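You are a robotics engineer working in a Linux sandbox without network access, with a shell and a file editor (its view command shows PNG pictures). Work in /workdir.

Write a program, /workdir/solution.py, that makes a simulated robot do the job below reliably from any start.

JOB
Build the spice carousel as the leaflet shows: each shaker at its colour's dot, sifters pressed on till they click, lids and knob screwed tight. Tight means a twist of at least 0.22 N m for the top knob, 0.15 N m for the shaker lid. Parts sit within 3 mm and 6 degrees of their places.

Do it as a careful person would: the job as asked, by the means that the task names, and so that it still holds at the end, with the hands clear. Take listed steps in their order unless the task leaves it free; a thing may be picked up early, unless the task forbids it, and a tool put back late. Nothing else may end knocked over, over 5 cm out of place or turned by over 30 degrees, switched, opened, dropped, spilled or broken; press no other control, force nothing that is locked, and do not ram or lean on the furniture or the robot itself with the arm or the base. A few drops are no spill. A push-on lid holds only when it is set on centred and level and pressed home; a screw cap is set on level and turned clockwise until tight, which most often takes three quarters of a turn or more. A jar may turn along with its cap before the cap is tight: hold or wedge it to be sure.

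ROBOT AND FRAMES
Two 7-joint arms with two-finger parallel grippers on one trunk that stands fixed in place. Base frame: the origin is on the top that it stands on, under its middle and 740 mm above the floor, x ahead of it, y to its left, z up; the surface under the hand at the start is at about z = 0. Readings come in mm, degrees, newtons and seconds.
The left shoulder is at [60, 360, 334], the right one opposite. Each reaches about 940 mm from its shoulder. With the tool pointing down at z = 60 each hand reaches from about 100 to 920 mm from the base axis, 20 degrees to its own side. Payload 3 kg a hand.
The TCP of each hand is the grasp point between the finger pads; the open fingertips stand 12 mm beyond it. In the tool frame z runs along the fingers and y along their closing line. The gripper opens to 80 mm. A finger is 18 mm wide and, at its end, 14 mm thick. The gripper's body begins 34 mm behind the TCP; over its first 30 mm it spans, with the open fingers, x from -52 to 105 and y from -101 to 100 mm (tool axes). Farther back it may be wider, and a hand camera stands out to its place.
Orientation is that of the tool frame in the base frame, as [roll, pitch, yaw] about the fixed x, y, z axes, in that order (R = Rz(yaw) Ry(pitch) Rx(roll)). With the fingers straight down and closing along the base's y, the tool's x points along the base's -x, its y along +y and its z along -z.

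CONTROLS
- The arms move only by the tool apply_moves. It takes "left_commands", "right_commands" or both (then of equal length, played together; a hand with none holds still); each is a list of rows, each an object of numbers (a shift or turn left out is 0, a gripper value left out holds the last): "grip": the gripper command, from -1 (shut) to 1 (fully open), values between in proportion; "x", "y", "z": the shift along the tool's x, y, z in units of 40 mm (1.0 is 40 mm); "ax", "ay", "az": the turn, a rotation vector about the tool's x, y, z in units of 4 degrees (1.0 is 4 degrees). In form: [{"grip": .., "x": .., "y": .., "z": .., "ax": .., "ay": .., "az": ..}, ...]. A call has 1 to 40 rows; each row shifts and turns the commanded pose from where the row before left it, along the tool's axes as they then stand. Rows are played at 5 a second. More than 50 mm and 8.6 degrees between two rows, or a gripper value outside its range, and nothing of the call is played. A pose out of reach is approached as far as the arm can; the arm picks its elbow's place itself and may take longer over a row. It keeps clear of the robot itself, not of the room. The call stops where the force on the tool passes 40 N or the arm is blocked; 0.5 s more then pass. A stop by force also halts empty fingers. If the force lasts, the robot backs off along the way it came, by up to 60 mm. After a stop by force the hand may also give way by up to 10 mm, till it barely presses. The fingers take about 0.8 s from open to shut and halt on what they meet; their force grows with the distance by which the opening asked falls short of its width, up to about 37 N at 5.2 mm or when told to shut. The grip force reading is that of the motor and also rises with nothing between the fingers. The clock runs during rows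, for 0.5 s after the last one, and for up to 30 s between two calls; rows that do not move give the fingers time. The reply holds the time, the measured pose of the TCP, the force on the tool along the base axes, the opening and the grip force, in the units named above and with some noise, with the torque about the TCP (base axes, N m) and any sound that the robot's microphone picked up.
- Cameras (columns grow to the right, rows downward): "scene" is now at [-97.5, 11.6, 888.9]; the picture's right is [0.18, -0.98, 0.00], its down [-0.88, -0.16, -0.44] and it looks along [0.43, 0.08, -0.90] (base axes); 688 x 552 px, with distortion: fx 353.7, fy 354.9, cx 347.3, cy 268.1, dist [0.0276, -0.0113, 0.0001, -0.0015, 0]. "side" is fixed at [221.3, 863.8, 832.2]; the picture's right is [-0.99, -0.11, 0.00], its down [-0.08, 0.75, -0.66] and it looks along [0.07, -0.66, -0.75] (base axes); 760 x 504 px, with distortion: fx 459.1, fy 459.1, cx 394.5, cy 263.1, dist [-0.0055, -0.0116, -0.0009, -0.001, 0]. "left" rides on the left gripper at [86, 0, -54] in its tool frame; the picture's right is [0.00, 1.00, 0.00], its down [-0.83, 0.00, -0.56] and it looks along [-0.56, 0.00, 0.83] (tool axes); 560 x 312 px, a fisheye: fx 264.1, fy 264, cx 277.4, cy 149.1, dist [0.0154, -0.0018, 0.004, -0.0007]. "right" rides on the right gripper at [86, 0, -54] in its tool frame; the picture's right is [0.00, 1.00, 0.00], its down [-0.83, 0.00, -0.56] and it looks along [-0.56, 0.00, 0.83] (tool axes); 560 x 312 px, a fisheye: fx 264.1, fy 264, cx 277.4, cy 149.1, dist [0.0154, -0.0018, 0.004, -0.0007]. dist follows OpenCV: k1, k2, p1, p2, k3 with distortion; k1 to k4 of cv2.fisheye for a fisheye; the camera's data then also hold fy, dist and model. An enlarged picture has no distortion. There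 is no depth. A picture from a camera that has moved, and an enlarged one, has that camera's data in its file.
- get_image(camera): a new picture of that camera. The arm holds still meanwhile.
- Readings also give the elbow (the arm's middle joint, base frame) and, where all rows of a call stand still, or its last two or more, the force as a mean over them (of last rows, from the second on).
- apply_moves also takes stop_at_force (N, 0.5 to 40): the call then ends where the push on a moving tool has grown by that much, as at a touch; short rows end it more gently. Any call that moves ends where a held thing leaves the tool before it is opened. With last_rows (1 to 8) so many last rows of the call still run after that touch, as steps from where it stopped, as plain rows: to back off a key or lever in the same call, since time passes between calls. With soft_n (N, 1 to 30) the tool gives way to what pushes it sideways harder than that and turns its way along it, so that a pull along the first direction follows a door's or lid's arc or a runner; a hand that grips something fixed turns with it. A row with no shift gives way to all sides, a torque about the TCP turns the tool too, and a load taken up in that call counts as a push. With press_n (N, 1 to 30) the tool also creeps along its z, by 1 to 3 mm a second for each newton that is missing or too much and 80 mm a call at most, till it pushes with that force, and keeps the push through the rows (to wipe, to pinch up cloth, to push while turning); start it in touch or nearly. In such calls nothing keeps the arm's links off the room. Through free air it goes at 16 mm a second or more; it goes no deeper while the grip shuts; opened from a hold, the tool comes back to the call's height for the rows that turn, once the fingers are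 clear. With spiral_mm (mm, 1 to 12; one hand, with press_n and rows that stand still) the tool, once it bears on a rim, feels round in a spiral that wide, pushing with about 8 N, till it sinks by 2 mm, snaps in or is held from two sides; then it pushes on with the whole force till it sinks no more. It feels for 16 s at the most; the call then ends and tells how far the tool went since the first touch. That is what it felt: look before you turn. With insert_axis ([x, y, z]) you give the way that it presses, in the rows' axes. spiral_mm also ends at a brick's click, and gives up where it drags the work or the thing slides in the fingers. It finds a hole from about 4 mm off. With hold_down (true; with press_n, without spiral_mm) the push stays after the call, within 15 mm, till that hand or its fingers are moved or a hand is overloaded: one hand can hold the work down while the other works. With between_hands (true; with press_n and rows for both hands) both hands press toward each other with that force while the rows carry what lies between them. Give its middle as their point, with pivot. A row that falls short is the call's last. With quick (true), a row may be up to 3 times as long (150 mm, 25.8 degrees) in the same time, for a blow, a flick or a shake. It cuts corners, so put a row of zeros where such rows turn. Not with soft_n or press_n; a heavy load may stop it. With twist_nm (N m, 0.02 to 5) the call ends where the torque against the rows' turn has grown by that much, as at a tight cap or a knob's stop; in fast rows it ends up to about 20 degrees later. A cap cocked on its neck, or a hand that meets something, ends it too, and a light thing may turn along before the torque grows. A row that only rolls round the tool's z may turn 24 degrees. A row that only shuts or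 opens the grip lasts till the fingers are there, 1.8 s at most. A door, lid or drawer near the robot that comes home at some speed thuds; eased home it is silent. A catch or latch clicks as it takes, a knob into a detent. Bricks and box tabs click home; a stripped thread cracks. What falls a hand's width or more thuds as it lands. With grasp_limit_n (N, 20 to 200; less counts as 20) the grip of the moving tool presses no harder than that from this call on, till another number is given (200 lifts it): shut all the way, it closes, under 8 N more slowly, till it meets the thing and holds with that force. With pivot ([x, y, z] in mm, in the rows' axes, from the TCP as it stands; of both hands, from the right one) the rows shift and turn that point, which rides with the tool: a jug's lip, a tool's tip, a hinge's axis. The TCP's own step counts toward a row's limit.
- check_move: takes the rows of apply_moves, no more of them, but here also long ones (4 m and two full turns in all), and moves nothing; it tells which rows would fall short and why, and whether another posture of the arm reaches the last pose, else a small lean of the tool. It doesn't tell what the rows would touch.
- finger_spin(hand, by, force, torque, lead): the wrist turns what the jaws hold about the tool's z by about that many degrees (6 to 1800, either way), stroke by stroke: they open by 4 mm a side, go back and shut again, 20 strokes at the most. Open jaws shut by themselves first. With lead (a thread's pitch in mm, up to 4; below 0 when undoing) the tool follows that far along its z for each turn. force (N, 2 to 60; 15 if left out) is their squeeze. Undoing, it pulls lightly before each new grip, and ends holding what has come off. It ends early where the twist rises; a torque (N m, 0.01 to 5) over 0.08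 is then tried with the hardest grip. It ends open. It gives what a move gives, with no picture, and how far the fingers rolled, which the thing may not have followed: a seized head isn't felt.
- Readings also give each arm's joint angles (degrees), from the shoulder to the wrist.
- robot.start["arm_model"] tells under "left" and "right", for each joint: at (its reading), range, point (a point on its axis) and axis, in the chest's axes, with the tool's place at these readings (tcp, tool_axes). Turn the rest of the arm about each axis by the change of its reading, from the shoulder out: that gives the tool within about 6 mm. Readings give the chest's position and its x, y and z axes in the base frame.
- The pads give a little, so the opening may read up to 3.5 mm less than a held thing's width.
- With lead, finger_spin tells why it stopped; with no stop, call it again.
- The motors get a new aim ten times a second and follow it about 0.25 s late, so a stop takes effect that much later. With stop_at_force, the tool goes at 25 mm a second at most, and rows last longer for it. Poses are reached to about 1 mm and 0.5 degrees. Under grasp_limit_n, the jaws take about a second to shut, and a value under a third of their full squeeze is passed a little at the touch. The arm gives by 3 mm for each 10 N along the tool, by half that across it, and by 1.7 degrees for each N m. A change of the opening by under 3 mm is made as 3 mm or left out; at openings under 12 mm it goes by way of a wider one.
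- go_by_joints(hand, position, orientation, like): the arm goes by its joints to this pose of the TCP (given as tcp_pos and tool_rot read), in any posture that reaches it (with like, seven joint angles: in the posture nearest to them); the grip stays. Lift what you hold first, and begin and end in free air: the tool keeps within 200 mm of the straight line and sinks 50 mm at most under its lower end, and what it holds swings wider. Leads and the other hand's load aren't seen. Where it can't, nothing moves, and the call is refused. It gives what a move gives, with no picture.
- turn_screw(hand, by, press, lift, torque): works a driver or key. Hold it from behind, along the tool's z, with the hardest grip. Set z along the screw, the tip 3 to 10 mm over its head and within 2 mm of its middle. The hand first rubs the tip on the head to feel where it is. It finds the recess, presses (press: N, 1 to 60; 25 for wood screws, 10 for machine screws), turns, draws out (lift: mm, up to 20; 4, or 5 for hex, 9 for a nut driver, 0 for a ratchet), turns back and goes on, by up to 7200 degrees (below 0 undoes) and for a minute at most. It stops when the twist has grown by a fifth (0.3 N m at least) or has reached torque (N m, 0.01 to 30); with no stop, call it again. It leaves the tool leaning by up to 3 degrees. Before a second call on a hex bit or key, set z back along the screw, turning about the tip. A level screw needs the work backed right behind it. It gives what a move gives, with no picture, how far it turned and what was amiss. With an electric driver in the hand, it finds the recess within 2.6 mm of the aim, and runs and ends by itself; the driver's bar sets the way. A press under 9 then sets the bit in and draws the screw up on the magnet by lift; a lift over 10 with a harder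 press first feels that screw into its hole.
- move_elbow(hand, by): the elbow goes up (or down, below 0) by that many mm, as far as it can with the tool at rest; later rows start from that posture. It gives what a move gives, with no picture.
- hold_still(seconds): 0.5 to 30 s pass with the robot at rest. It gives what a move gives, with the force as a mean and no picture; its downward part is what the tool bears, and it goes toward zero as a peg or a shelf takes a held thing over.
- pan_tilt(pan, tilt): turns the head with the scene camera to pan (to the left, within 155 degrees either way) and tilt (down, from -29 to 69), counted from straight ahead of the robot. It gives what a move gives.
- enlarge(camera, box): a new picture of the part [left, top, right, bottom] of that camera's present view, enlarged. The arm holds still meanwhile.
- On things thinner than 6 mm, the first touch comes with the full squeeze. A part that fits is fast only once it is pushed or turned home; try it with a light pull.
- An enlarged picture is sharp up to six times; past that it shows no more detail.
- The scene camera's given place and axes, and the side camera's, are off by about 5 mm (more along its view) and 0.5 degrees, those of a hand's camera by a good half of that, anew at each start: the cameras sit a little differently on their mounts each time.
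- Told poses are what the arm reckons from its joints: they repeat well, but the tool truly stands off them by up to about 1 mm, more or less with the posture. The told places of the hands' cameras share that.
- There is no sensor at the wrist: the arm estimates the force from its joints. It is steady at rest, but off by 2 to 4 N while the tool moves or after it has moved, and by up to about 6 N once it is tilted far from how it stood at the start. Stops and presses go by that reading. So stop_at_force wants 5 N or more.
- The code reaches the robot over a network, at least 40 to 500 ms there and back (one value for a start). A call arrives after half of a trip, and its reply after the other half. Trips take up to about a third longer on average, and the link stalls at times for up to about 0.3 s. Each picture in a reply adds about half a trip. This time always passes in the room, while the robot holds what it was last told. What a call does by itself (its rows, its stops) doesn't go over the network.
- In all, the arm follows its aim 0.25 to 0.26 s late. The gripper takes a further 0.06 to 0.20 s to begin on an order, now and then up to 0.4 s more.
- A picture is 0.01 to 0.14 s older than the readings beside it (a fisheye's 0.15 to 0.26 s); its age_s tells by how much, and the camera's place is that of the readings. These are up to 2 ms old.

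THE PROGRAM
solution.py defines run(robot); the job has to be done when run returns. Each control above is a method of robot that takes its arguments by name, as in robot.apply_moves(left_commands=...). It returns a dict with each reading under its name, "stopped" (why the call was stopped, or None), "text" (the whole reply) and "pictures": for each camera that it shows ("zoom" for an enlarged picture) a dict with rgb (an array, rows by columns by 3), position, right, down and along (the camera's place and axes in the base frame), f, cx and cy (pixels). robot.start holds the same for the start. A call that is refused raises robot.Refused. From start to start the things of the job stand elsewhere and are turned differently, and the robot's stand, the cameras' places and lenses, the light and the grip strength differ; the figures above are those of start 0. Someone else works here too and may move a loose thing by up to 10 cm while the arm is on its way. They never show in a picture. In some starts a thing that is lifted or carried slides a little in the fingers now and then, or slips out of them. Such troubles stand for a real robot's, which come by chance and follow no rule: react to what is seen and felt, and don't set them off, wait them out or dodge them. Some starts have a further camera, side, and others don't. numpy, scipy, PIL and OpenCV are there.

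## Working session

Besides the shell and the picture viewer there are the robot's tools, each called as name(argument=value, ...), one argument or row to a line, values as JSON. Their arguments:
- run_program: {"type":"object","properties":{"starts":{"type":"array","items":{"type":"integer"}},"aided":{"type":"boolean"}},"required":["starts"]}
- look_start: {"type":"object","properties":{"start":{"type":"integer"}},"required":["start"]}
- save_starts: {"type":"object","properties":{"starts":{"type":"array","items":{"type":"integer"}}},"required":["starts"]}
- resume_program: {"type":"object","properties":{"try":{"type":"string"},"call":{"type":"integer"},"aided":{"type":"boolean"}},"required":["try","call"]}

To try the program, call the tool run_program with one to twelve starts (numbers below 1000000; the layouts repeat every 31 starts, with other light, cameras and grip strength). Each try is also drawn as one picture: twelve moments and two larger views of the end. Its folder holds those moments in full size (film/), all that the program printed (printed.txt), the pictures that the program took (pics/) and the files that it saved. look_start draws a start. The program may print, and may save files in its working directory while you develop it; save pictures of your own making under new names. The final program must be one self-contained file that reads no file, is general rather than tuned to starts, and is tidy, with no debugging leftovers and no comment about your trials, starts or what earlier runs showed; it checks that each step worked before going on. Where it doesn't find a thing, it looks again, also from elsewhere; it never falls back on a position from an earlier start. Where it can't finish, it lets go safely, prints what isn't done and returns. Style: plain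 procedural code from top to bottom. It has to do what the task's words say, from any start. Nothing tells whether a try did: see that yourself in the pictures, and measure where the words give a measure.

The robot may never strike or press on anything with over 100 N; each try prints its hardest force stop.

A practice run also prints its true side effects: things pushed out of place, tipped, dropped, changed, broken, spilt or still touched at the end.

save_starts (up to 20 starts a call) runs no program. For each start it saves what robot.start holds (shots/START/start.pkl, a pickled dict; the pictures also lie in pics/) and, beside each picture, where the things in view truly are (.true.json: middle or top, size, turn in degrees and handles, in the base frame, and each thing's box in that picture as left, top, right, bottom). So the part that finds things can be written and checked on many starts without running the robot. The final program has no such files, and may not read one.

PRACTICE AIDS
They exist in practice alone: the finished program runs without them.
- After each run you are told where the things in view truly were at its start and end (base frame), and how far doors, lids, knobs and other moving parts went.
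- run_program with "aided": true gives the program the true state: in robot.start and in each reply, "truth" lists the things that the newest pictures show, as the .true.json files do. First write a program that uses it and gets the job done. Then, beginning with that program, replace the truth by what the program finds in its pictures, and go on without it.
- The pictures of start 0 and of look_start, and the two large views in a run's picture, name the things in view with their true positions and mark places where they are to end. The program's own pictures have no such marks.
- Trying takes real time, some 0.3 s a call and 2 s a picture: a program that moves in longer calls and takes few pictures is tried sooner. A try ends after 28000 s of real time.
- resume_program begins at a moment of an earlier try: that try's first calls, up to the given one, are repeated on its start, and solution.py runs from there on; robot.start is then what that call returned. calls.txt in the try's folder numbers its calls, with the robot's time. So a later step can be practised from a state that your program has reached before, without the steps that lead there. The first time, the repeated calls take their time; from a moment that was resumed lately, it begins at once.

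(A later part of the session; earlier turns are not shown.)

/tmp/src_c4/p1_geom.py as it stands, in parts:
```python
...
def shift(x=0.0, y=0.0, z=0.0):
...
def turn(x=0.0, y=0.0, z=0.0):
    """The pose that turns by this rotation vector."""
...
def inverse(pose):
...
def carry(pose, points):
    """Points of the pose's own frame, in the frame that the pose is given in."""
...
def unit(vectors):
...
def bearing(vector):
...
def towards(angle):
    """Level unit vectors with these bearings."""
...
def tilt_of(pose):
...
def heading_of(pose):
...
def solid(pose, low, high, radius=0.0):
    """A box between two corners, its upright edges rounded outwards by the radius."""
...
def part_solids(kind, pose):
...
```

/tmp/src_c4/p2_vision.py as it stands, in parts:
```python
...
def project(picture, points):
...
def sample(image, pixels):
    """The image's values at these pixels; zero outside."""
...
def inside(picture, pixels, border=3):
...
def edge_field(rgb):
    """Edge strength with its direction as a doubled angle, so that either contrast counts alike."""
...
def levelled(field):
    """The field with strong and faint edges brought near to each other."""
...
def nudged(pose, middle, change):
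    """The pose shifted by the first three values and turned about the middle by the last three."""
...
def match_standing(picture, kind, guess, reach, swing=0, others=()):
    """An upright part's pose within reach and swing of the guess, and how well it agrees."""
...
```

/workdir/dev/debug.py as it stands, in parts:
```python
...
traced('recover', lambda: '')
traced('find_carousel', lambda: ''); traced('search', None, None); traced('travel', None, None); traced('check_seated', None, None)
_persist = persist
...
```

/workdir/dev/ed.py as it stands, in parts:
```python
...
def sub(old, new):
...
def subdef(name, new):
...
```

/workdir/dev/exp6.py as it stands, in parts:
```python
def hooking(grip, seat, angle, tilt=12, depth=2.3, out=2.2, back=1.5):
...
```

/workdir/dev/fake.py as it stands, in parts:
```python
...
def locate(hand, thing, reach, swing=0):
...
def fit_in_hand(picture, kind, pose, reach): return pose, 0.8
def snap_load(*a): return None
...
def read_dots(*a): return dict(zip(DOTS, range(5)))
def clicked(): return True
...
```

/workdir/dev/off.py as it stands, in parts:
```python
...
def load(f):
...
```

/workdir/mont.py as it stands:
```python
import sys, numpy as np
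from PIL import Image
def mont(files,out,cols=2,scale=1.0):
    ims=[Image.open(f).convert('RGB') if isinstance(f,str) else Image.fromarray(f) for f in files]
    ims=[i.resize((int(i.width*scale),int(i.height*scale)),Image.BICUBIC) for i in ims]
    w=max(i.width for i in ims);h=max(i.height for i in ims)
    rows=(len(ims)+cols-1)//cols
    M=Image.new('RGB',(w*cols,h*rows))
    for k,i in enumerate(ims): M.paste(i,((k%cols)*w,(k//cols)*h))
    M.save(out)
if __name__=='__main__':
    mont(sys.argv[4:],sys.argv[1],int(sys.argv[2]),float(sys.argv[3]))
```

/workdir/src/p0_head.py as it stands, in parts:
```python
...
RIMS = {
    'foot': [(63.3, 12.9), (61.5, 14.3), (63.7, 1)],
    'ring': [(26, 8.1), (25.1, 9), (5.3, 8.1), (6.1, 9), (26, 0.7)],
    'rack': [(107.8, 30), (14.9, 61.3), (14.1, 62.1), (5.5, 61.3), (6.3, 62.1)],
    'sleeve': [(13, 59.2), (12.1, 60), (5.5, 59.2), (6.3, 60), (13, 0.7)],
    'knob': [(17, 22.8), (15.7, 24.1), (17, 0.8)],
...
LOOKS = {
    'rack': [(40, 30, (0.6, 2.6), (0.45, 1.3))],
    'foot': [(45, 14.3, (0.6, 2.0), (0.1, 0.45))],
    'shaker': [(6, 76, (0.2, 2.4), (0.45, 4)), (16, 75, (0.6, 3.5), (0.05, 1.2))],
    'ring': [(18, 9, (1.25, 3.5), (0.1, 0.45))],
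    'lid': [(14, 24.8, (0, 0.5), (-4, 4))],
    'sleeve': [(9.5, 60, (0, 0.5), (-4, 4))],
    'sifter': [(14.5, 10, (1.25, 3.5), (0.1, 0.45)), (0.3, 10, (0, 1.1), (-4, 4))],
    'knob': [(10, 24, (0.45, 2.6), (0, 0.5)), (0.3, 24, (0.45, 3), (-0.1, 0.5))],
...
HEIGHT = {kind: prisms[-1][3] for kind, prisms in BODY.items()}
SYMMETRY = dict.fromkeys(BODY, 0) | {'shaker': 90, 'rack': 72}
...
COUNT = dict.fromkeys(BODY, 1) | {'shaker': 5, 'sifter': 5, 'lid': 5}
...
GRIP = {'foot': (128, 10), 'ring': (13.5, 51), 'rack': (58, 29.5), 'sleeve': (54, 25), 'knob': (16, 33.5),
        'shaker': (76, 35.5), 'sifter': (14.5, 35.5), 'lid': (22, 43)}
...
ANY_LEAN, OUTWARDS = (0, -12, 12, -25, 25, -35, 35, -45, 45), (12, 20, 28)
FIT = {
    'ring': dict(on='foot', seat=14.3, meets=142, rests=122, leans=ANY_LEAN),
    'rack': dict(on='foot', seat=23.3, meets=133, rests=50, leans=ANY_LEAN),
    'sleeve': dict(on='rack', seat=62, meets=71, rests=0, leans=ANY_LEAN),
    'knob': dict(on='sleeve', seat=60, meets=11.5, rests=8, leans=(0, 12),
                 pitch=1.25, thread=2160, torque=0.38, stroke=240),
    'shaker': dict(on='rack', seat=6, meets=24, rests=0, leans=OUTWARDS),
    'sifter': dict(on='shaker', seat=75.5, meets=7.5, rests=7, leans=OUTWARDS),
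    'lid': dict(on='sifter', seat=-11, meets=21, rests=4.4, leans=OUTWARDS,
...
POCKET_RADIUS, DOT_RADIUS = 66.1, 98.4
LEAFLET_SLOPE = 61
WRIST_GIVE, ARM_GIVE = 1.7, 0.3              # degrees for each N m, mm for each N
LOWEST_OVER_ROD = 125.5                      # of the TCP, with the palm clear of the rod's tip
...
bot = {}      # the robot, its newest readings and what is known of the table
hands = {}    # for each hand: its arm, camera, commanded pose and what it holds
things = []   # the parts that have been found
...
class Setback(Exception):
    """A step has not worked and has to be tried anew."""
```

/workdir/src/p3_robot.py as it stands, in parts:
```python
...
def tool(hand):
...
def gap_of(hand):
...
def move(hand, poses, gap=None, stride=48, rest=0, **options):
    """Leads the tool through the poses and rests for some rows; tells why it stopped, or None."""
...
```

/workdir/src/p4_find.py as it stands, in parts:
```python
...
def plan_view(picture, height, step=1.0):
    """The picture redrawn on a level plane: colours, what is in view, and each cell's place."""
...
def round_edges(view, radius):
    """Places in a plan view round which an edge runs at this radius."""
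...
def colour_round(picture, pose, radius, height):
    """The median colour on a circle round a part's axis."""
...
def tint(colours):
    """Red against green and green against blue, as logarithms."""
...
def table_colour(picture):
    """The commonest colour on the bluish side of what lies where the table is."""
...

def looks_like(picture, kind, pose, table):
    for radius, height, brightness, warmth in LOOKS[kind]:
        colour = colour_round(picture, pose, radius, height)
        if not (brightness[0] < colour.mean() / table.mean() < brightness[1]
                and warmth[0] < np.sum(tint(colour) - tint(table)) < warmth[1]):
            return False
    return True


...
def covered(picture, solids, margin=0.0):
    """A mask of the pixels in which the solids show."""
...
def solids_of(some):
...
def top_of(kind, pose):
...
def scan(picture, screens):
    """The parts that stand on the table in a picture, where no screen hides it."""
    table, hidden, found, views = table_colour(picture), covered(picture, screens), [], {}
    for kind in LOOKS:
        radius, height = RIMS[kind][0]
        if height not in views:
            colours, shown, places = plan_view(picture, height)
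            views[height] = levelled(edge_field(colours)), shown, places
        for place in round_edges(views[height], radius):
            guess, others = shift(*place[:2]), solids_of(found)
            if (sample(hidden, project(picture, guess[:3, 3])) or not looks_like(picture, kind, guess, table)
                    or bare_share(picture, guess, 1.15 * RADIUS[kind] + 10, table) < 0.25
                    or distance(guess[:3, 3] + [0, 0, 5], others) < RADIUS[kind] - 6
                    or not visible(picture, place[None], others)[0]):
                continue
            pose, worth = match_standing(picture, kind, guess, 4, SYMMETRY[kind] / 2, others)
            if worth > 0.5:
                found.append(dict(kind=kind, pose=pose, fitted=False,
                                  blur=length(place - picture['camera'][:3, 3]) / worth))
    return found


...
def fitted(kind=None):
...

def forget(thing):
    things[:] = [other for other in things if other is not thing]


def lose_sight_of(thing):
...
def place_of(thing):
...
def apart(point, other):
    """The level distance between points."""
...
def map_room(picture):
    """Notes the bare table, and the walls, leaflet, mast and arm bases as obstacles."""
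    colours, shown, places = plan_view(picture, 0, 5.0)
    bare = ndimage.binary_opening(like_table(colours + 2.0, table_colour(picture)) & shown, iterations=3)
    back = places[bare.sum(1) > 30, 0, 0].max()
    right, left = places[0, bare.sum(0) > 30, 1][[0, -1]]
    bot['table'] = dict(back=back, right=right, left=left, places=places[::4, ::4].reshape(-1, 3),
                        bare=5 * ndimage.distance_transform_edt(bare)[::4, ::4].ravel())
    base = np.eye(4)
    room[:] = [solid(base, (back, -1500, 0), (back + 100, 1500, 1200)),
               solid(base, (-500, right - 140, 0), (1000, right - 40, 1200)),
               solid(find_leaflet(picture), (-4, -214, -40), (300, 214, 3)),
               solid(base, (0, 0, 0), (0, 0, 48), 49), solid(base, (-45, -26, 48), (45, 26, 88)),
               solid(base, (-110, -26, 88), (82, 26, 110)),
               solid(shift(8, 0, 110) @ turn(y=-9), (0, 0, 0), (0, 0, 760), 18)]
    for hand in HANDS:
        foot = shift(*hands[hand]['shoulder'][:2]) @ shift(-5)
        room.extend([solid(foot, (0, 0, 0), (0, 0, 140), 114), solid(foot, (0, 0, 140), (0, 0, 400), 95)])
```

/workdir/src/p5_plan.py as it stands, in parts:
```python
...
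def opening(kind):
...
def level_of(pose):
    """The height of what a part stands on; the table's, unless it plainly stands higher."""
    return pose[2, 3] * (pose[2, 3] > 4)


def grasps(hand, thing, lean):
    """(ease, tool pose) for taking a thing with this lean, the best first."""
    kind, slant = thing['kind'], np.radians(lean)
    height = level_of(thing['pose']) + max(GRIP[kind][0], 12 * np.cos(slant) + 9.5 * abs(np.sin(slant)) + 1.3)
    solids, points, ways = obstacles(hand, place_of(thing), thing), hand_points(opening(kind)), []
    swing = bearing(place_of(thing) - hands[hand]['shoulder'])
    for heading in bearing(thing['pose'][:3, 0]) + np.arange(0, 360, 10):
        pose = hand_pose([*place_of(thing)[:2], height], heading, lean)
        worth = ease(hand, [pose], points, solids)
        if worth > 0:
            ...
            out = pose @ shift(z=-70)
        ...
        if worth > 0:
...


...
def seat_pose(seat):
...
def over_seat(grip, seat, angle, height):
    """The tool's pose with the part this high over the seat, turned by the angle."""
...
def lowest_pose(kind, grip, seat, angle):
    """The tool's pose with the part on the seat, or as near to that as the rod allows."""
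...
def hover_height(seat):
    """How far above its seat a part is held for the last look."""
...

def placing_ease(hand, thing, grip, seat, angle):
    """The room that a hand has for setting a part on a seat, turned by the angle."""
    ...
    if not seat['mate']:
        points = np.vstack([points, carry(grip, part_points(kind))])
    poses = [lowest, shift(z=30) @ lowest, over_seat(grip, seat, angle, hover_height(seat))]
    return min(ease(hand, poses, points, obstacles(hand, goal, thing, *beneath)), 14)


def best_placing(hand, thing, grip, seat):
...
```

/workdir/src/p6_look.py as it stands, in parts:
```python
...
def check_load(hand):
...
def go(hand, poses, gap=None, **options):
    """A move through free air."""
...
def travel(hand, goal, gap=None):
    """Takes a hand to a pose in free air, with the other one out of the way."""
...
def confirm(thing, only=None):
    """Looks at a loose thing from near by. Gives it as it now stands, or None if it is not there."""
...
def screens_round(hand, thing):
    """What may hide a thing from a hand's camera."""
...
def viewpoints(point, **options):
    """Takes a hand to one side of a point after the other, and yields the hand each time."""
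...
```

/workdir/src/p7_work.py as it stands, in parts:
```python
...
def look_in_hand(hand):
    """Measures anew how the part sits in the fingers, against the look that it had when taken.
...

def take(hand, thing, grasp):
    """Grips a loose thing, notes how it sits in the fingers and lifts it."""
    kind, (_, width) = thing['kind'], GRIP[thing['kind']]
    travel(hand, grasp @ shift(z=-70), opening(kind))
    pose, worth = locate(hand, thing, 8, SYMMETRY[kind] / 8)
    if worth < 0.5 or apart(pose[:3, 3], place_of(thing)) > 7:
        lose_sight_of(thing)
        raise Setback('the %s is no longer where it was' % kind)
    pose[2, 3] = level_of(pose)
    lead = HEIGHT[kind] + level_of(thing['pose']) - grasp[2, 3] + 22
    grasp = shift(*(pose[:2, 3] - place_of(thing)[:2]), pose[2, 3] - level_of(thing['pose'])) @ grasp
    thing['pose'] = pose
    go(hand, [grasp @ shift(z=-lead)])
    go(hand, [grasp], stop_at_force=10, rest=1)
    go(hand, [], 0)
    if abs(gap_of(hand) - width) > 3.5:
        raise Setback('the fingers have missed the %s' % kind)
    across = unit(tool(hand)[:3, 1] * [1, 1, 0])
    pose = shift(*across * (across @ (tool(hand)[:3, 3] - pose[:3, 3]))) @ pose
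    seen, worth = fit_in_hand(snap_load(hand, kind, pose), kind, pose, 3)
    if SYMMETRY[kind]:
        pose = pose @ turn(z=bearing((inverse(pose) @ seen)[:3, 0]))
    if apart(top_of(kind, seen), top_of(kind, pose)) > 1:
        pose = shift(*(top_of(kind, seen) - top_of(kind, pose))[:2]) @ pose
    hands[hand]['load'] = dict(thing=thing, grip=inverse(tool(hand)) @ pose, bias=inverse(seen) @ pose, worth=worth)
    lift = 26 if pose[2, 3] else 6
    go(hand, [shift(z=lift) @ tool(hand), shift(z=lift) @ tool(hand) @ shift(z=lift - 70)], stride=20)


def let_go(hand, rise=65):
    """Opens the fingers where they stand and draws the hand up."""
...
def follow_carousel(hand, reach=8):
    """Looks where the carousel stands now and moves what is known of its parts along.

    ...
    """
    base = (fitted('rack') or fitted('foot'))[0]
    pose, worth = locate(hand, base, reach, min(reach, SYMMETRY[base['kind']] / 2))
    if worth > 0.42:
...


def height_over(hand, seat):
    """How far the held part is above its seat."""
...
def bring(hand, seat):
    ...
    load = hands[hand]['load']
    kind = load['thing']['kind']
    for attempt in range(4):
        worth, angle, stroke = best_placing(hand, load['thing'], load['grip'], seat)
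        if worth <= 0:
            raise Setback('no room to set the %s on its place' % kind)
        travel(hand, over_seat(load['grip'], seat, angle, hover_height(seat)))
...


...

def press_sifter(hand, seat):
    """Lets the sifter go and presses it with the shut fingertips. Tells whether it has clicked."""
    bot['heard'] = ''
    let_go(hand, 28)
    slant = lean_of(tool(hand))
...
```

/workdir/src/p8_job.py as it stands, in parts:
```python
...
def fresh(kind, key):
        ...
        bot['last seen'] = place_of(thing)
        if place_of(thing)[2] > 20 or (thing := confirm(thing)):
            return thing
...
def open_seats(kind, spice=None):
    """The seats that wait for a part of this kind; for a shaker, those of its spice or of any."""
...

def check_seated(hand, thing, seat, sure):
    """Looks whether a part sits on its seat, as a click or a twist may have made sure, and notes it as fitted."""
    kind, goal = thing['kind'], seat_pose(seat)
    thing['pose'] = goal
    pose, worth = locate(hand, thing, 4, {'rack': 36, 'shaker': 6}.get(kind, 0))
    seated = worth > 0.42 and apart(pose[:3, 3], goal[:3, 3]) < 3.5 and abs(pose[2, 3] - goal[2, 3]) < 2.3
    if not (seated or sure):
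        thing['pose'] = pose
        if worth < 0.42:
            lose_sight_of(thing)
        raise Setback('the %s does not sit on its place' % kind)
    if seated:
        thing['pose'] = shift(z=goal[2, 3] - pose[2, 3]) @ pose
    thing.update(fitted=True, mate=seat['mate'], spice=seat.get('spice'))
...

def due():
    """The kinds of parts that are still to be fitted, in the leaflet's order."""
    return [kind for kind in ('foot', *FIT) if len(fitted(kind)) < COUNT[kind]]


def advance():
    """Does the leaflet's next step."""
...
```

```bash
cd /workdir && cp -r src /tmp/src_c6 && cat > /tmp/e1.py <<'EOF'
exec(open('/workdir/dev/ed.py').read())
# looks
sub("""    'ring': [(18, 9, (1.25, 3.5), (0.1, 0.45))],""",
    """    'ring': [(18, 9, (1.25, 3.5), (0.1, 0.45)), (9, 9, (1.25, 3.5), (0.1, 0.45))],""")
sub("""    'sifter': [(14.5, 10, (1.25, 3.5), (0.1, 0.45)), (0.3, 10, (0, 1.1), (-4, 4))],""",
    """    'sifter': [(5, 10, (1.25, 3.5), (0.1, 0.45)), (14.5, 10, (1.25, 3.5), (0.1, 0.45)), (0.3, 10, (0, 1.1), (-4, 4))],""")
sub("""    'sifter': dict(on='shaker', seat=75.5, meets=7.5, rests=7, leans=OUTWARDS),""",
    """    'sifter': dict(on='shaker', seat=75.5, meets=7.5, rests=3, leans=OUTWARDS),""")
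subdef('looks_like', '''
def looks_like(picture, circles, pose, table):
    for radius, height, brightness, warmth in circles:
        colour = colour_round(picture, pose, radius, height)
        if not (brightness[0] < colour.mean() / table.mean() < brightness[1]
                and warmth[0] < np.sum(tint(colour) - tint(table)) < warmth[1]):
            return False
    return True
''')
sub("""    for kind in LOOKS:
        radius, height = RIMS[kind][0]
        if height not in views:
            colours, shown, places = plan_view(picture, height)
            views[height] = levelled(edge_field(colours)), shown, places
        for place in round_edges(views[height], radius):
            guess, others = shift(*place[:2]), solids_of(found)
            if (sample(hidden, project(picture, guess[:3, 3])) or not looks_like(picture, kind, guess, table)
""", """    for kind, circles in LOOKS.items():
        if kind not in due():
            continue
        radius, height = RIMS[kind][0]
        colours, shown, places = plan_view(picture, height)
        for place in round_edges((levelled(edge_field(colours)), shown, places), radius):
            guess, others = shift(*place[:2]), solids_of(found)
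            if (sample(hidden, project(picture, guess[:3, 3])) or not looks_like(picture, circles, guess, table)
""")
sub("table, hidden, found, views = table_colour(picture), covered(picture, screens), [], {}",
    "table, hidden, found = table_colour(picture), covered(picture, screens), []")
subdef('due', '')
sub('''def forget(thing):''', '''def due():
    """The kinds of parts that are still to be fitted, in the leaflet's order."""
    return [kind for kind in ('foot', *FIT) if len(fitted(kind)) < COUNT[kind]]


def forget(thing):''')
sub("solid(base, (-110, -26, 88), (82, 26, 110)),", "solid(base, (-110, -26, 88), (75, 26, 110)),")
# grip floor
sub("""    height = level_of(thing['pose']) + max(GRIP[kind][0], 12 * np.cos(slant) + 9.5 * abs(np.sin(slant)) + 1.3)
""", """    tips = 12 * np.cos(slant) + 9.5 * abs(np.sin(slant))
    height = level_of(thing['pose']) + max(GRIP[kind][0], tips + 1.3 + SHOULDER * (kind == 'shaker'))
""")
sub("LEAFLET_SLOPE = 61\n", "SHOULDER = 63.2                              # of a shaker, below its neck\nLEAFLET_SLOPE = 61\n")
# hooking
sub('''def placing_ease(hand, thing, grip, seat, angle):''', '''def hooking(grip, seat, angle):
    """Tool poses that slip a sifter over a mouth: tilted, it catches behind the rim, and is then levelled."""
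    height = seat['meets'] - 3.2
    level = over_seat(grip, seat, angle, height)
    side = towards(heading_of(level))
    rim = carry(seat_pose(seat), [0, 0, height]) + 15 * side
    steps = [(3.5, 6, 12)] * 2 + [(3.5, 0, 12)] * 2 + [(-3, 0, slant) for slant in (12, 12, 12, 10, 8, 6, 4, 2, 0, 0)]
    return [nudged(level, rim, np.r_[out * side + [0, 0, up], slant * np.cross([0, 0, 1], side)])
            for out, up, slant in steps + [(0, -1, 0)]]


def placing_ease(hand, thing, grip, seat, angle):''')
sub("""    poses = [lowest, shift(z=30) @ lowest, over_seat(grip, seat, angle, hover_height(seat))]
""", """    poses = [lowest, shift(z=30) @ lowest, over_seat(grip, seat, angle, hover_height(seat))]
    if seat['mate'] and kind == 'sifter':
        poses.append(hooking(grip, seat, angle)[4])
""")
sub("""    kind = load['thing']['kind']
    goal = lowest_pose(kind, load['grip'], seat, angle)
""", """    kind = load['thing']['kind']
    if kind == 'sifter':
        return hook_on(hand, seat, angle)
    goal = lowest_pose(kind, load['grip'], seat, angle)
""")
sub('''def press_sifter(hand, seat):
    """Lets the sifter go and presses it with the shut fingertips. Tells whether it has clicked."""
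    bot['heard'] = ''
''', '''def hook_on(hand, seat, angle):
    """Slips the held sifter over its shaker's mouth. Tells whether it is down and level."""
    load, bot['heard'] = hands[hand]['load'], ''
    move(hand, hooking(load['grip'], seat, angle), stride=3, rest=1)
    check_load(hand)
    return clicked() or (look_in_hand(hand) and height_over(hand, seat) < seat['rests'] + 2
                         and tilt_of(tool(hand) @ load['grip']) < 4)


def press_sifter(hand, seat):
    """Lets the sifter go and presses it with the shut fingertips. Tells whether it has clicked."""
''')
EOF
python3 /tmp/e1.py && cat dev/off.py | head -80; cat dev/fake.py
```

```text
# offline helpers: loads the src parts as one namespace
import glob, pickle, sys, time, json
import numpy as np
np.set_printoptions(precision=2, suppress=True, linewidth=170)
for _f in sorted(glob.glob('/workdir/src/p*.py')):
    exec(compile(open(_f).read(), _f, 'exec'))
sys.path.insert(0, '/workdir')
from mont import mont
def oldpic(f, d=np.zeros(6), gap=80):
    p = pickle.load(open(f, 'rb')) if isinstance(f, str) else f
    R = np.c_[p['right'], p['down'], p['along']]; u, _, vt = np.linalg.svd(R)
    C = np.eye(4); C[:3, :3] = u @ vt; C[:3, 3] = p['position']
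    C = C @ shift(*d[:3]) @ turn(*d[3:])
    hand = []
    if 'tcp' in p:
        T = np.eye(4); T[:3, 3], T[:3, :3] = p['tcp']; hand = hand_solids(T, gap)
    return dict(rgb=p['rgb'], camera=C, f=p['f'], centre=np.array([p['cx'], p['cy']]), field=edge_field(p['rgb']), hand=hand)
def overlay(pic, items, scale=1.0):
    im = cv2.resize(pic['rgb'], None, fx=scale, fy=scale, interpolation=cv2.INTER_CUBIC)
    for kind, pose in items:
        pts = edges_in_view(pic, kind, pose)[0]
        for u in (project(pic, carry(pose, pts)) + 0.5) * scale - 0.5:
            cv2.circle(im, (int(u[0] * 16), int(u[1] * 16)), 14, (0, 255, 0), -1, cv2.LINE_AA, 4)
    return im
def startpic(s, cam='scene'):
    p = pickle.load(open('/workdir/shots/%d/start.pkl' % s, 'rb'))['pictures'].get(cam)
    if p is None: return None
    K = np.array([[p['f'], 0, p['cx']], [0, p['fy'], p['cy']], [0, 0, 1]]); K2 = K.copy(); K2[1, 1] = p['f']
    rgb = cv2.undistort(p['rgb'], K, np.array(p['dist']), None, K2)
    return picture_from(dict(p, rgb=rgb), told_camera(p), [])
def topview(pic, z=0, x=(-50, 900), y=(-750, 900), res=2.5):
    X, Y = np.meshgrid(np.arange(x[1], x[0], -res), np.arange(y[1], y[0], -res), indexing='ij')
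    return sample(pic['rgb'], project(pic, np.dstack([X, Y, 0 * X + z])))
def truth_of(s):
    seen = {}
    for f in glob.glob(f'/workdir/shots/{s}/pics/*.true.json'):
        for t in json.load(open(f))['things']: seen[(t['name'], tuple(t['centre']))] = t
    short = {'carousel foot': 'foot', 'glide ring': 'ring', 'jar rack': 'rack', 'handle sleeve': 'sleeve', 'top knob': 'knob', 'shaker lid': 'lid', 'sifter': 'sifter'}
    return [(short.get(n, 'shaker'), n.split()[0], np.array(c[:2]), t['yaw']) for (n, c), t in seen.items()]
def survey_of(s):
    d = pickle.load(open(sorted(glob.glob('/workdir/runs/*_start%d/survey.pkl' % s))[-1], 'rb'))
    for p in d['pics']: p['field'] = edge_field(p['rgb'])
    return d
def load(f):
    f = sorted(glob.glob(f))[-1]; p = pickle.load(open(f, 'rb'))
    p['rgb'] = cv2.imdecode(p['jpg'], 1); p['field'] = edge_field(p['rgb']); return p
def show(run, numbers, cols=3, scale=0.75, plain=False):
    ims = []
    for n in numbers:
        p = load('/workdir/runs/%s/e%03d_*.pkl' % (run, n)); im = p['rgb'].copy()
        for kind, pose in ([] if plain else p['items']):
            pts = edges_in_view(p, kind, pose)[0][::2]
            for u in project(p, carry(pose, pts)): cv2.circle(im, (int(u[0] * 16), int(u[1] * 16)), 16, (0, 255, 0), -1, cv2.LINE_AA, 4)
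        cv2.putText(im, str(n), (5, 25), 0, 0.9, (255, 255, 0), 2); ims.append(im)
    mont(ims, '/workdir/v/a.png', cols, scale)
#!/usr/bin/env python3
"""fake.py STATE_START SEED...: runs the planner on a kinematic stand-in for the robot"""
import sys, copy, os, io, contextlib
exec(open('/workdir/dev/off.py').read())
class Refused(Exception): pass
W = dict(truth=[], log=[], calls=0)
def setpose(h, T, joints):
    bot[h + '_tcp_pos'] = T[:3, 3].tolist(); bot[h + '_tool_rot'] = Rotation.from_matrix(T[:3, :3]).as_euler('xyz', degrees=True).tolist()
    bot[h + '_joint angles'] = joints.tolist()
def call(control, **k):
    W['calls'] += 1; bot['time_s'] += 1; bot['stopped'] = None
    if control == 'go_by_joints':
        setpose(k['hand'], pose_of(k['position'], k['orientation']), np.array(k['like']))
    if control == 'apply_moves':
        h = 'left' if 'left_commands' in k else 'right'; T = tool(h); j = joints_of(h)
        for r in k[h + '_commands']:
            T = T @ shift(*[40 * r.get(a, 0) for a in 'xyz']) @ turn(*[4 * r.get(a, 0) for a in ('ax', 'ay', 'az')])
            if 'grip' in r: bot[h + '_finger_gap'] = (r['grip'] + 1) * 40 or W.get('width', 0)
        j, spare = posture(h, T, j)
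        if spare < -1: W['log'].append('LIMIT %s %s %.0f' % (h, T[:3, 3].round(), spare))
        setpose(h, T, j)
    return bot
def snap(hand, point, radius): return dict(point=np.array(point), radius=radius)
def scene_snap(point, radius): return dict(point=np.array(point), radius=radius)
def take_in(p):
    for t in W['truth']:
        if not t['fitted'] and apart(place_of(t), p['point']) < 200:
            t['seen'] = bot['time_s']
            if not any(t is o for o in things): things.append(t)
    bot['time_s'] += 0.1
def locate(hand, thing, reach, swing=0):
    bot['picture'] = None; W['width'] = GRIP[thing['kind']][1]; W['last'] = thing
    return thing['pose'].copy(), 0.8
def fit_in_hand(picture, kind, pose, reach): return pose, 0.8
def snap_load(*a): return None
def read_label(*a): return W['last']['name']
def read_dots(*a): return dict(zip(DOTS, range(5)))
def clicked(): return True
def screw_down(hand, seat, stroke): W['strokes'].append(int(stroke)); return True
_put = put_down
def put_down(hand, spot):
    t = hands[hand]['load']['thing']; W['moves'].append('%s%s>%s' % (t['kind'], place_of(t)[:2].astype(int), seat_pose(spot)[:2, 3].astype(int))); _put(hand, spot)
def state(s):
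    d = sorted(glob.glob('/workdir/runs/01[78]_start%d' % s))[-1]
    for f in sorted(glob.glob(d + '/state_c*.pkl')):
        st = pickle.load(open(f, 'rb'))
        if len(st[0]) >= 20 and st[3].get('site') is None and st[1]['right']['mount'].any(): best = st
    return best, d
def trial(s, seed):
    (t, h, r, b, _, start), d = state(s)
    class R: pass
    robot = R(); robot.start = start; robot.Refused = Refused
    set_up(robot); map_room(load(d + '/e*_overview.pkl')); bot['stopped'] = None
    for hand in HANDS:
        T = hand_pose(*PARK[hand]); setpose(hand, T, posture(hand, T)[0]); hands[hand]['aim'] = T
    rng = np.random.default_rng(seed); names = iter(DOTS); placed = []; left = dict(COUNT)
    for x in sorted(t, key=lambda x: (-RADIUS[x['kind']], x['blur'])):
        if not left[x['kind']]: continue
        left[x['kind']] -= 1
        for k in range(300 if seed else 0):
            p = place_of(x) * [1, 1, 0] + np.r_[rng.normal(0, 50 + k / 5, 2), 0]
            tb = bot['table']; R_ = RADIUS[x['kind']]
            if (distance(p + [0, 0, 20], room) > R_ + 12 and 80 < p[0] < tb['back'] - R_ - 30 and tb['right'] + R_ + 30 < p[1] < tb['left'] - R_ - 30
                    and distance(p + [0, 0, 120], room[2:3]) > R_ and all(apart(p, place_of(o)) > R_ + RADIUS[o['kind']] + 25 for o in placed)):
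                x['pose'] = shift(*p) @ turn(z=rng.uniform(0, 360)); break
        x['pose'][2, 3] = 0; x['seen'] = 0
        if x['kind'] == 'shaker': x['name'] = next(names)
        placed.append(x)
    W.update(truth=placed, log=[], moves=[], strokes=[], calls=0); things[:] = placed
    t0 = time.time(); out = io.StringIO()
    with contextlib.redirect_stdout(out):
        while due() and persist(advance): pass
        persist(withdraw)
    msgs = [l.split(': ', 1)[1] for l in out.getvalue().splitlines()]
    print(s, seed, 'DUE %s %s' % (due()[0], [place_of(x)[:2].round() for x in loose(due()[0])]) if due() else 'ok', '%.0fs' % (time.time() - t0), 'site', bot['site'] is not None and bot['site'][:2].round(), 'moves', len(W['moves']), 'strokes', W['strokes'], {m: msgs.count(m) for m in msgs}, W['log'][:3], flush=True)
    if os.environ.get('V'): print(W['moves'])
if __name__ == '__main__':
    for a in sys.argv[1:]:
        s, seed = map(int, a.split(':')); trial(s, seed)
```

```bash
cd /workdir && cat > /tmp/t2.py <<'EOF'
exec(open('/workdir/dev/off.py').read())
for run, ns in (('023_start3', (147,148)), ('023_start0', (187,188,193)), ('024_start34', (78,))):
    for n in ns:
        f = glob.glob('/workdir/runs/%s/e%03d_*.pkl' % (run, n))[0]
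        p = load(f); print(f, p['rgb'].shape, p['f'], p['camera'][:3,3])
        if 'others' not in p: continue
        table = table_colour(p); print(' table', table)
        for k, pose in p['others']:
            if k == 'shaker' and pose[2,3] > 20:
                g = pose @ shift(z=75.5 + 2)
                if not inside(p, project(p, top_of('sifter', g))): continue
                scr = [s for kk, pp in p['others'] if kk != 'sifter' for s in part_solids(kk, pp)]
                ps_, w = match_standing(p, 'sifter', g, 4, 0, scr)
                out = []
                for r in (5, 14.5):
                    c = colour_round(p, g, r, 10); out.append('r%.0f b %.2f w %.2f' % (r, c.mean() / table.mean(), np.sum(tint(c) - tint(table))))
                print('  ', pose[:3,3], 'worth %.2f' % w, (ps_[:3,3]-g[:3,3]), out)
EOF
python3 /tmp/t2.py; dev/show 023_start0 187 188 193 plain
```

```text
/workdir/runs/023_start3/e147_sifter.pkl (560, 560, 3) 1505.8 [436.16  25.84 214.88]
 table [192. 189. 180.]
   [368.61  81.64  29.37] worth 0.30 [-1.43  1.51  0.29] ['r5 b 1.04 w -0.01', 'r14 b 1.04 w -0.01']
/workdir/runs/023_start3/e148_rack.pkl (560, 560, 3) 455.8 [346.11 134.4  353.48]
 table [ 96.  106.5 112. ]
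   [298.39 115.64  29.93] worth 0.89 [0.77 1.15 1.12] ['r5 b 1.85 w 0.23', 'r14 b 1.85 w 0.23']
   [423.04 139.37  29.47] worth 0.85 [-2.67  0.32  2.3 ] ['r5 b 1.68 w 0.23', 'r14 b 1.68 w 0.23']
   [384.31 207.49  29.69] worth 0.84 [-1.33 -1.42  1.06] ['r5 b 1.64 w 0.24', 'r14 b 1.64 w 0.23']
   [308.3  192.91  29.3 ] worth 0.74 [ 2.5  -2.19 -0.75] ['r5 b 0.58 w 1.24', 'r14 b 1.42 w 0.22']
   [368.61  81.64  29.37] worth 0.72 [ 2.35 -1.62  0.98] ['r5 b 1.48 w 0.23', 'r14 b 1.51 w 0.24']
/workdir/runs/023_start0/e187_sifter.pkl (560, 560, 3) 1463.9 [421.1   31.56 207.66]
 table [215. 205. 196.]
   [343.18  79.06  29.16] worth 0.27 [ 2.7  -2.11  1.46] ['r5 b 1.04 w -0.01', 'r14 b 1.04 w -0.01']
/workdir/runs/023_start0/e188_rack.pkl (560, 560, 3) 455.8 [313.82 127.07 355.64]
 table [112. 120. 133.]
   [388.02 141.24  29.07] worth 0.85 [-1.96 -0.35  2.42] ['r5 b 1.66 w 0.22', 'r14 b 1.67 w 0.23']
   [268.04 181.    29.38] worth 0.86 [-0.38 -1.81  0.53] ['r5 b 1.74 w 0.22', 'r14 b 1.74 w 0.22']
   [343.18  79.06  29.16] worth 0.71 [ 1.21 -2.12  0.89] ['r5 b 1.54 w 0.23', 'r14 b 1.55 w 0.23']
   [268.3  103.07  29.3 ] worth 0.78 [ 2.55  0.3  -0.47] ['r5 b 0.76 w 1.57', 'r14 b 1.60 w 0.29']
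   [342.3  204.82  29.3 ] worth 0.65 [-1.95 -4.38 -0.88] ['r5 b 0.93 w 0.74', 'r14 b 0.99 w 0.40']
/workdir/runs/023_start0/e193_shaker.pkl (560, 560, 3) 638.5 [424.21  29.74 200.76]
 table [166. 171. 181.]
/workdir/runs/024_start34/e078_sifter.pkl (560, 560, 3) 1545.9 [472.72  60.21 196.88]
 table [101. 110. 122.]
```

View /workdir/v/a.png

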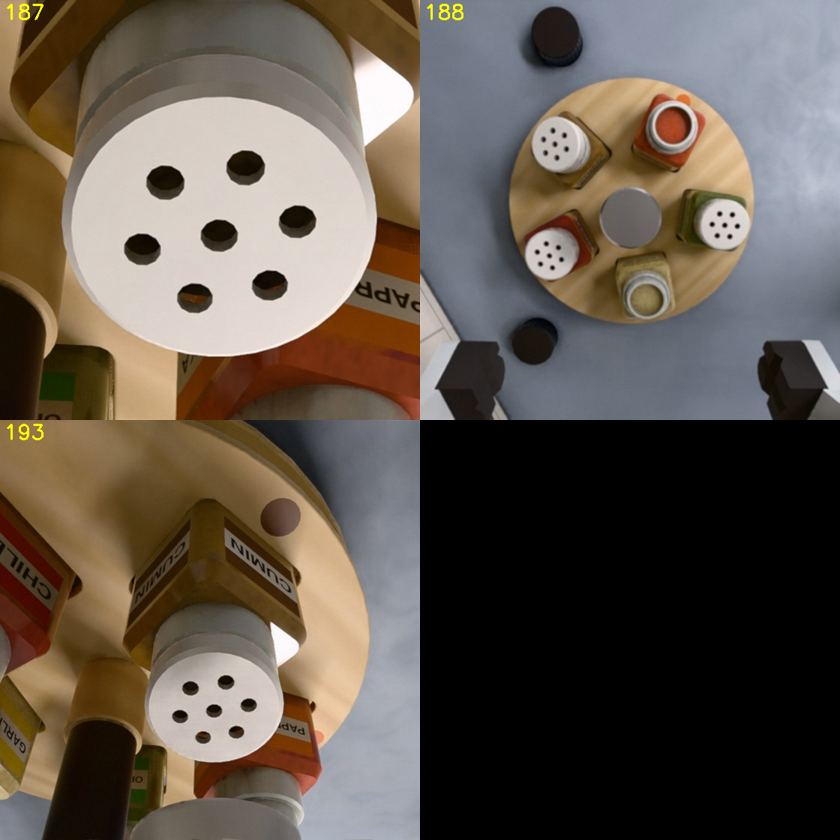

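```bash
cd /workdir && cat > /tmp/e2.py <<'EOF'
exec(open('/workdir/dev/ed.py').read())
subdef('find_carousel', '''
def look_at_seats(picture, kind):
    """Notes a part that has come to lie on a seat: as fitted if sliding down the rod is all it needs."""
    things[:] = [thing for thing in things if thing['fitted'] or not level_of(thing['pose'])]
    for seat in open_seats(kind):
        guess = seat_pose(seat)
        pose, worth = match_standing(picture, kind, guess, 4, SYMMETRY[kind] / 2, solids_of(fitted()))
        if worth > 0.5 and looks_like(picture, LOOKS[kind][:1], guess, table_colour(picture)):
            stacked = kind in ('ring', 'rack', 'sleeve')
            pose[:3, 3] = guess[:3, 3] + [0, 0, 0 if stacked else min(seat['rests'], 2)]
            things.append(dict(kind=kind, pose=pose, fitted=stacked, mate=seat['mate'], blur=0, seen=bot['time_s']))


def base_part():
    return (fitted('rack') or fitted('foot'))[0]


def find_carousel():
    """Looks where the carousel stands, what lies on its seats and which pocket has which dot."""
    for hand in viewpoints(place_of(base_part())):
        found = follow_carousel(hand, 25) or follow_carousel(hand, 110)
        if found and base_part()['kind'] == 'rack' and not fitted('shaker'):
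            found = base_part()['pockets'] = read_dots(bot['picture'], base_part()['pose'], screens_round(hand, base_part()))
        if found or due()[0] == 'rack':
            look_at_seats(bot['picture'], due()[0])
        if found:
            if len(fitted()) == 1:
                base_part()['fitted'] = apart(place_of(base_part()), bot['site']) < 15
            return
    raise Setback('the carousel cannot be made out')
''')
sub('''def base_part():
    return (fitted('rack') or fitted('foot'))[0]


''', '')
sub('''def due():''', '''def base_part():
    """The fitted part by which the carousel is best seen."""
    return (fitted('rack') or fitted('foot'))[0]


def due():''')
sub("    base = (fitted('rack') or fitted('foot'))[0]\n    pose, worth = locate(hand, base, reach", "    base = base_part()\n    pose, worth = locate(hand, base, reach")
subdef('check_seated', '''
def check_seated(hand, thing, seat, sure):
    """Looks whether a part sits on its seat, as a click or a twist may have made sure, and notes it as fitted."""
    kind, goal = thing['kind'], seat_pose(seat)
    thing['pose'] = goal
    pose, worth = locate(hand, thing, 4, {'rack': 36, 'shaker': 6}.get(kind, 0))
    seated = worth > 0.42 and apart(pose[:3, 3], goal[:3, 3]) < 3.5 and abs(pose[2, 3] - goal[2, 3]) < 2.3
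    if not (seated or sure):
        raise Setback('the %s does not sit on its place' % kind)
    if seated:
        thing['pose'] = shift(z=goal[2, 3] - pose[2, 3]) @ pose
    thing.update(fitted=True, mate=seat['mate'], spice=seat.get('spice'))
''')
EOF
python3 /tmp/e2.py && grep -n "last seen" src/*.py
```

```text
src/p4_find.py:170:    bot['last seen'] = place_of(thing) * [1, 1, 0]
src/p8_job.py:44:        search(lambda: loose(kind), [bot.get('last seen', place_of(things[0]))])
src/p8_job.py:46:        bot['last seen'] = place_of(thing)
```

```bash
cd /workdir && cat > /tmp/e3.py <<'EOF'
exec(open('/workdir/dev/ed.py').read())
sub("0 if stacked else min(seat['rests'], 2)]", "0 if stacked else seat['rests']]")
sub("""    if not (seated or sure):
        raise""", """    if not (seated or sure):
        lose_sight_of(thing)
        raise""")
subdef('take', '''
def take(hand, thing, grasp):
    """Grips a loose thing, notes how it sits in the fingers and lifts it. One that lies on a seat may be askew."""
    kind, pose, level = thing['kind'], thing['pose'], level_of(thing['pose'])
    travel(hand, grasp @ shift(z=-70), opening(kind))
    if not level:
        pose, worth = locate(hand, thing, 8, SYMMETRY[kind] / 8)
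        if worth < 0.5 or apart(pose[:3, 3], place_of(thing)) > 7:
            lose_sight_of(thing)
            raise Setback('the %s is no longer where it was' % kind)
        pose[2, 3] = 0
        grasp, thing['pose'] = shift(*(pose[:2, 3] - place_of(thing)[:2])) @ grasp, pose
    go(hand, [grasp @ shift(z=grasp[2, 3] - level - HEIGHT[kind] - 22)])
    go(hand, [grasp], stop_at_force=10, rest=1)
    go(hand, [], 0)
    if abs(gap_of(hand) - GRIP[kind][1]) > 3.5:
        raise Setback('the fingers have missed the %s' % kind)
    across = unit(tool(hand)[:3, 1] * [1, 1, 0])
    pose = shift(*across * (across @ (tool(hand)[:3, 3] - pose[:3, 3]))) @ pose
    seen, worth = fit_in_hand(snap_load(hand, kind, pose), kind, pose, 8 if level else 3)
    if SYMMETRY[kind]:
        pose = pose @ turn(z=bearing((inverse(pose) @ seen)[:3, 0]))
    if level:
        pose = seen
    elif apart(top_of(kind, seen), top_of(kind, pose)) > 1:
        pose = shift(*(top_of(kind, seen) - top_of(kind, pose))[:2]) @ pose
    hands[hand]['load'] = dict(thing=thing, grip=inverse(tool(hand)) @ pose, bias=inverse(seen) @ pose, worth=worth)
    lift = 26 if level else 6
    go(hand, [shift(z=lift) @ tool(hand), shift(z=lift) @ tool(hand) @ shift(z=lift - 70)], stride=20)
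''')
sub("if place_of(thing)[2] > 20 or (thing := confirm(thing)):", "if level_of(thing['pose']) or (thing := confirm(thing)):")
sub('''    return pose[2, 3] * (pose[2, 3] > 4)''', '''    return pose[2, 3] * (pose[2, 3] > 10)''')
EOF
python3 /tmp/e3.py && cat /tmp/t1.py; sed -i 's/^def clicked(): return True/def clicked(): return True\ndef look_at_seats(*a): pass/' dev/fake.py; (OMP_NUM_THREADS=1 V=1 python3 dev/fake.py 2:0 2:1 7:0 > /tmp/f1.txt 2>&1 &); OMP_NUM_THREADS=1 V=1 python3 dev/fake.py 7:1 0:0 3:0; sleep 20; cat /tmp/f1.txt
```

```text
import sys; sys.argv=['x']
exec(open('/workdir/dev/fake.py').read().split("if __name__")[0])
(t, h, r, b, _, start), d = state(2)
class R: pass
robot = R(); robot.start = start
set_up(robot); map_room(load(d + '/e*_overview.pkl'))
names='back right leaflet base mid bracket mast lb lb2 rb rb2'.split()
pts=hand_points(48)
for P in ((83,37),(98,-6)):
  for hand in HANDS:
    for lean in (20,28,-35,-45,-55):
        line=''
        for heading in (range(-20,61,20) if lean>0 else range(140,221,20)):
            s=np.radians(lean); pose=hand_pose([*P,max(14.5,12*np.cos(s)+9.5*abs(np.sin(s))+1.3)],heading,lean)
            j,spare=posture(hand,pose); _,bones,_=forward(hand,j)
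            arm = np.vstack([np.linspace(bones[3], bones[4], 6), carry(pose, [0, 0, -215])])
            c={n:distance(carry(pose,pts),[s]).min() for n,s in zip(names,room)}; c.update({'arm-'+n:distance(arm,[s]).min()-62 for n,s in zip(names,room)})
            lim=np.minimum(j-hands[hand]['limits'][:,0],hands[hand]['limits'][:,1]-j); c['j%d'%(lim.argmin()+1)]=2.5*(spare-2); c['table']=carry(pose,pts[pts[:,2]<-30])[:,2].min()
            n=min(c,key=c.get); line+=' %4d %-8s %4.0f |'%(heading,n,c[n])
        print(P,hand,lean,line)
7 1 DUE shaker [array([ 217., -364.])] 35s site [380. 180.] moves 4 strokes [240] {'no clear way for the right hand': 1, 'the label of a shaker cannot be read': 12} []
['shaker[457  92]>[220 -20]', 'shaker[390 142]>[ 540 -120]', 'lid[279 150]>[ 380 -100]', 'foot[317 257]>[380 180]']
0 0 ok 37s site [320. 140.] moves 5 strokes [240, 100, 100, 100, 70, 40] {} []
['sleeve[316 208]>[440  20]', 'lid[330  72]>[480 -60]', 'sifter[286 149]>[480 220]', 'foot[227 332]>[320 140]', 'sifter[ 194 -300]>[ 380 -120]']
3 0 ok 31s site [355. 146.] moves 1 strokes [240, 100, 100, 100, 100, 40] {} []
['knob[383 260]>[440 300]']
2 0 DUE sifter [array([ 170., -170.]), array([ 116., -103.]), array([ 178., -110.]), array([ 360., -200.]), array([83., 37.])] 59s site [260.  80.] moves 4 strokes [240] {'no clear way for the right hand': 1, 'no way to take the sifter': 12} []
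['lid[260  36]>[580 -60]', 'lid[371  86]>[340 240]', 'sifter[167  61]>[ 360 -200]', 'foot[157 190]>[260  80]']
2 1 DUE sifter [array([ 145., -126.]), array([128., -64.]), array([85.,  1.])] 56s site [280. 100.] moves 5 strokes [240] {'no way to take the sifter': 12} []
```

```bash
cd /workdir && sed -i 's/for P in ((83,37),(98,-6))/for P in ((83,37),(98,-6),(85,1))/; s/for lean in (20,28,-35,-45,-55)/for lean in (25,30,35,-40,-45,-50,-55,-60)/' /tmp/t1.py && python3 /tmp/t1.py
```

```text
(83, 37) left 25   -20 bracket    -4 |    0 bracket    -6 |   20 bracket    -3 |   40 bracket    -2 |   60 bracket    -2 |
(83, 37) left 30   -20 bracket    -1 |    0 bracket    -4 |   20 bracket    -2 |   40 bracket    -1 |   60 bracket    -0 |
(83, 37) left 35   -20 bracket    -2 |    0 bracket    -2 |   20 table      -0 |   40 table      -0 |   60 table      -0 |
(83, 37) left -40   140 mid        -2 |  160 bracket     2 |  180 bracket    -6 |  200 bracket    -6 |  220 bracket    -6 |
(83, 37) left -45   140 mid         0 |  160 bracket     0 |  180 bracket    -4 |  200 bracket    -1 |  220 bracket    -0 |
(83, 37) left -50   140 base        1 |  160 bracket    -2 |  180 bracket     0 |  200 bracket     4 |  220 bracket     4 |
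(83, 37) left -55   140 bracket    -2 |  160 table      -1 |  180 table      -1 |  200 table      -1 |  220 table      -1 |
(83, 37) left -60   140 table      -7 |  160 table      -7 |  180 table      -7 |  200 table      -7 |  220 table      -7 |
(83, 37) right 25   -20 bracket    -4 |    0 bracket    -6 |   20 bracket    -3 |   40 bracket    -2 |   60 bracket    -2 |
(83, 37) right 30   -20 bracket    -1 |    0 bracket    -4 |   20 bracket    -2 |   40 bracket    -1 |   60 bracket    -0 |
(83, 37) right 35   -20 bracket    -2 |    0 bracket    -2 |   20 table      -0 |   40 table      -0 |   60 table      -0 |
(83, 37) right -40   140 mid        -2 |  160 bracket     2 |  180 bracket    -6 |  200 bracket    -6 |  220 bracket    -6 |
(83, 37) right -45   140 mid         0 |  160 bracket     0 |  180 bracket    -4 |  200 bracket    -1 |  220 bracket    -0 |
(83, 37) right -50   140 base        1 |  160 bracket    -2 |  180 bracket     0 |  200 bracket     4 |  220 bracket     4 |
(83, 37) right -55   140 bracket    -2 |  160 table      -1 |  180 table      -1 |  200 table      -1 |  220 table      -1 |
(83, 37) right -60   140 table      -7 |  160 table      -7 |  180 table      -7 |  200 table      -7 |  220 table      -7 |
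(98, -6) left 25   -20 bracket    -2 |    0 bracket     0 |   20 bracket    -2 |   40 bracket    -2 |   60 bracket    -6 |
(98, -6) left 30   -20 bracket     2 |    0 bracket     7 |   20 bracket     2 |   40 bracket    -0 |   60 bracket    -4 |
(98, -6) left 35   -20 table      -0 |    0 table      -0 |   20 table      -0 |   40 table      -0 |   60 table      -0 |
(98, -6) left -40   140 bracket    -6 |  160 bracket    -5 |  180 bracket    -0 |  200 bracket    -5 |  220 bracket    -6 |
(98, -6) left -45   140 bracket     0 |  160 bracket     3 |  180 bracket     3 |  200 bracket     3 |  220 bracket     0 |
(98, -6) left -50   140 bracket     4 |  160 table       5 |  180 table       5 |  200 table       5 |  220 bracket     4 |
(98, -6) left -55   140 table      -1 |  160 table      -1 |  180 table      -1 |  200 table      -1 |  220 table      -1 |
(98, -6) left -60   140 table      -7 |  160 table      -7 |  180 table      -7 |  200 table      -7 |  220 table      -7 |
(98, -6) right 25   -20 bracket    -2 |    0 bracket     0 |   20 bracket    -2 |   40 bracket    -2 |   60 bracket    -6 |
(98, -6) right 30   -20 bracket     2 |    0 bracket     7 |   20 bracket     2 |   40 bracket    -0 |   60 bracket    -4 |
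(98, -6) right 35   -20 table      -0 |    0 table      -0 |   20 table      -0 |   40 table      -0 |   60 table      -0 |
(98, -6) right -40   140 bracket    -6 |  160 bracket    -5 |  180 bracket    -0 |  200 bracket    -5 |  220 bracket    -6 |
(98, -6) right -45   140 bracket     0 |  160 bracket     3 |  180 bracket     3 |  200 bracket     3 |  220 bracket     0 |
(98, -6) right -50   140 bracket     4 |  160 table       5 |  180 table       5 |  200 table       5 |  220 bracket     4 |
(98, -6) right -55   140 table      -1 |  160 table      -1 |  180 table      -1 |  200 table      -1 |  220 table      -1 |
(98, -6) right -60   140 table      -7 |  160 table      -7 |  180 table      -7 |  200 table      -7 |  220 table      -7 |
(85, 1) left 25   -20 bracket    -9 |    0 bracket    -8 |   20 bracket    -9 |   40 bracket    -9 |   60 bracket    -9 |
(85, 1) left 30   -20 bracket    -5 |    0 bracket    -4 |   20 bracket    -5 |   40 bracket    -7 |   60 bracket    -7 |
(85, 1) left 35   -20 bracket    -5 |    0 table      -0 |   20 bracket    -5 |   40 bracket    -5 |   60 bracket    -6 |
(85, 1) left -40   140 bracket    -6 |  160 bracket    -6 |  180 bracket    -6 |  200 bracket    -6 |  220 bracket    -6 |
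(85, 1) left -45   140 bracket    -4 |  160 bracket    -4 |  180 bracket    -4 |  200 bracket    -4 |  220 bracket    -4 |
(85, 1) left -50   140 bracket    -4 |  160 bracket    -3 |  180 bracket     2 |  200 bracket    -3 |  220 bracket    -4 |
(85, 1) left -55   140 table      -1 |  160 table      -1 |  180 table      -1 |  200 table      -1 |  220 table      -1 |
(85, 1) left -60   140 table      -7 |  160 table      -7 |  180 table      -7 |  200 table      -7 |  220 table      -7 |
(85, 1) right 25   -20 bracket    -9 |    0 bracket    -8 |   20 bracket    -9 |   40 bracket    -9 |   60 bracket    -9 |
(85, 1) right 30   -20 bracket    -5 |    0 bracket    -4 |   20 bracket    -5 |   40 bracket    -7 |   60 bracket    -7 |
(85, 1) right 35   -20 bracket    -5 |    0 table      -0 |   20 bracket    -5 |   40 bracket    -5 |   60 bracket    -6 |
(85, 1) right -40   140 bracket    -6 |  160 bracket    -6 |  180 bracket    -6 |  200 bracket    -6 |  220 bracket    -6 |
(85, 1) right -45   140 bracket    -4 |  160 bracket    -4 |  180 bracket    -4 |  200 bracket    -4 |  220 bracket    -4 |
(85, 1) right -50   140 bracket    -4 |  160 bracket    -3 |  180 bracket     2 |  200 bracket    -3 |  220 bracket    -4 |
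(85, 1) right -55   140 table      -1 |  160 table      -1 |  180 table      -1 |  200 table      -1 |  220 table      -1 |
(85, 1) right -60   140 table      -7 |  160 table      -7 |  180 table      -7 |  200 table      -7 |  220 table      -7 |
```

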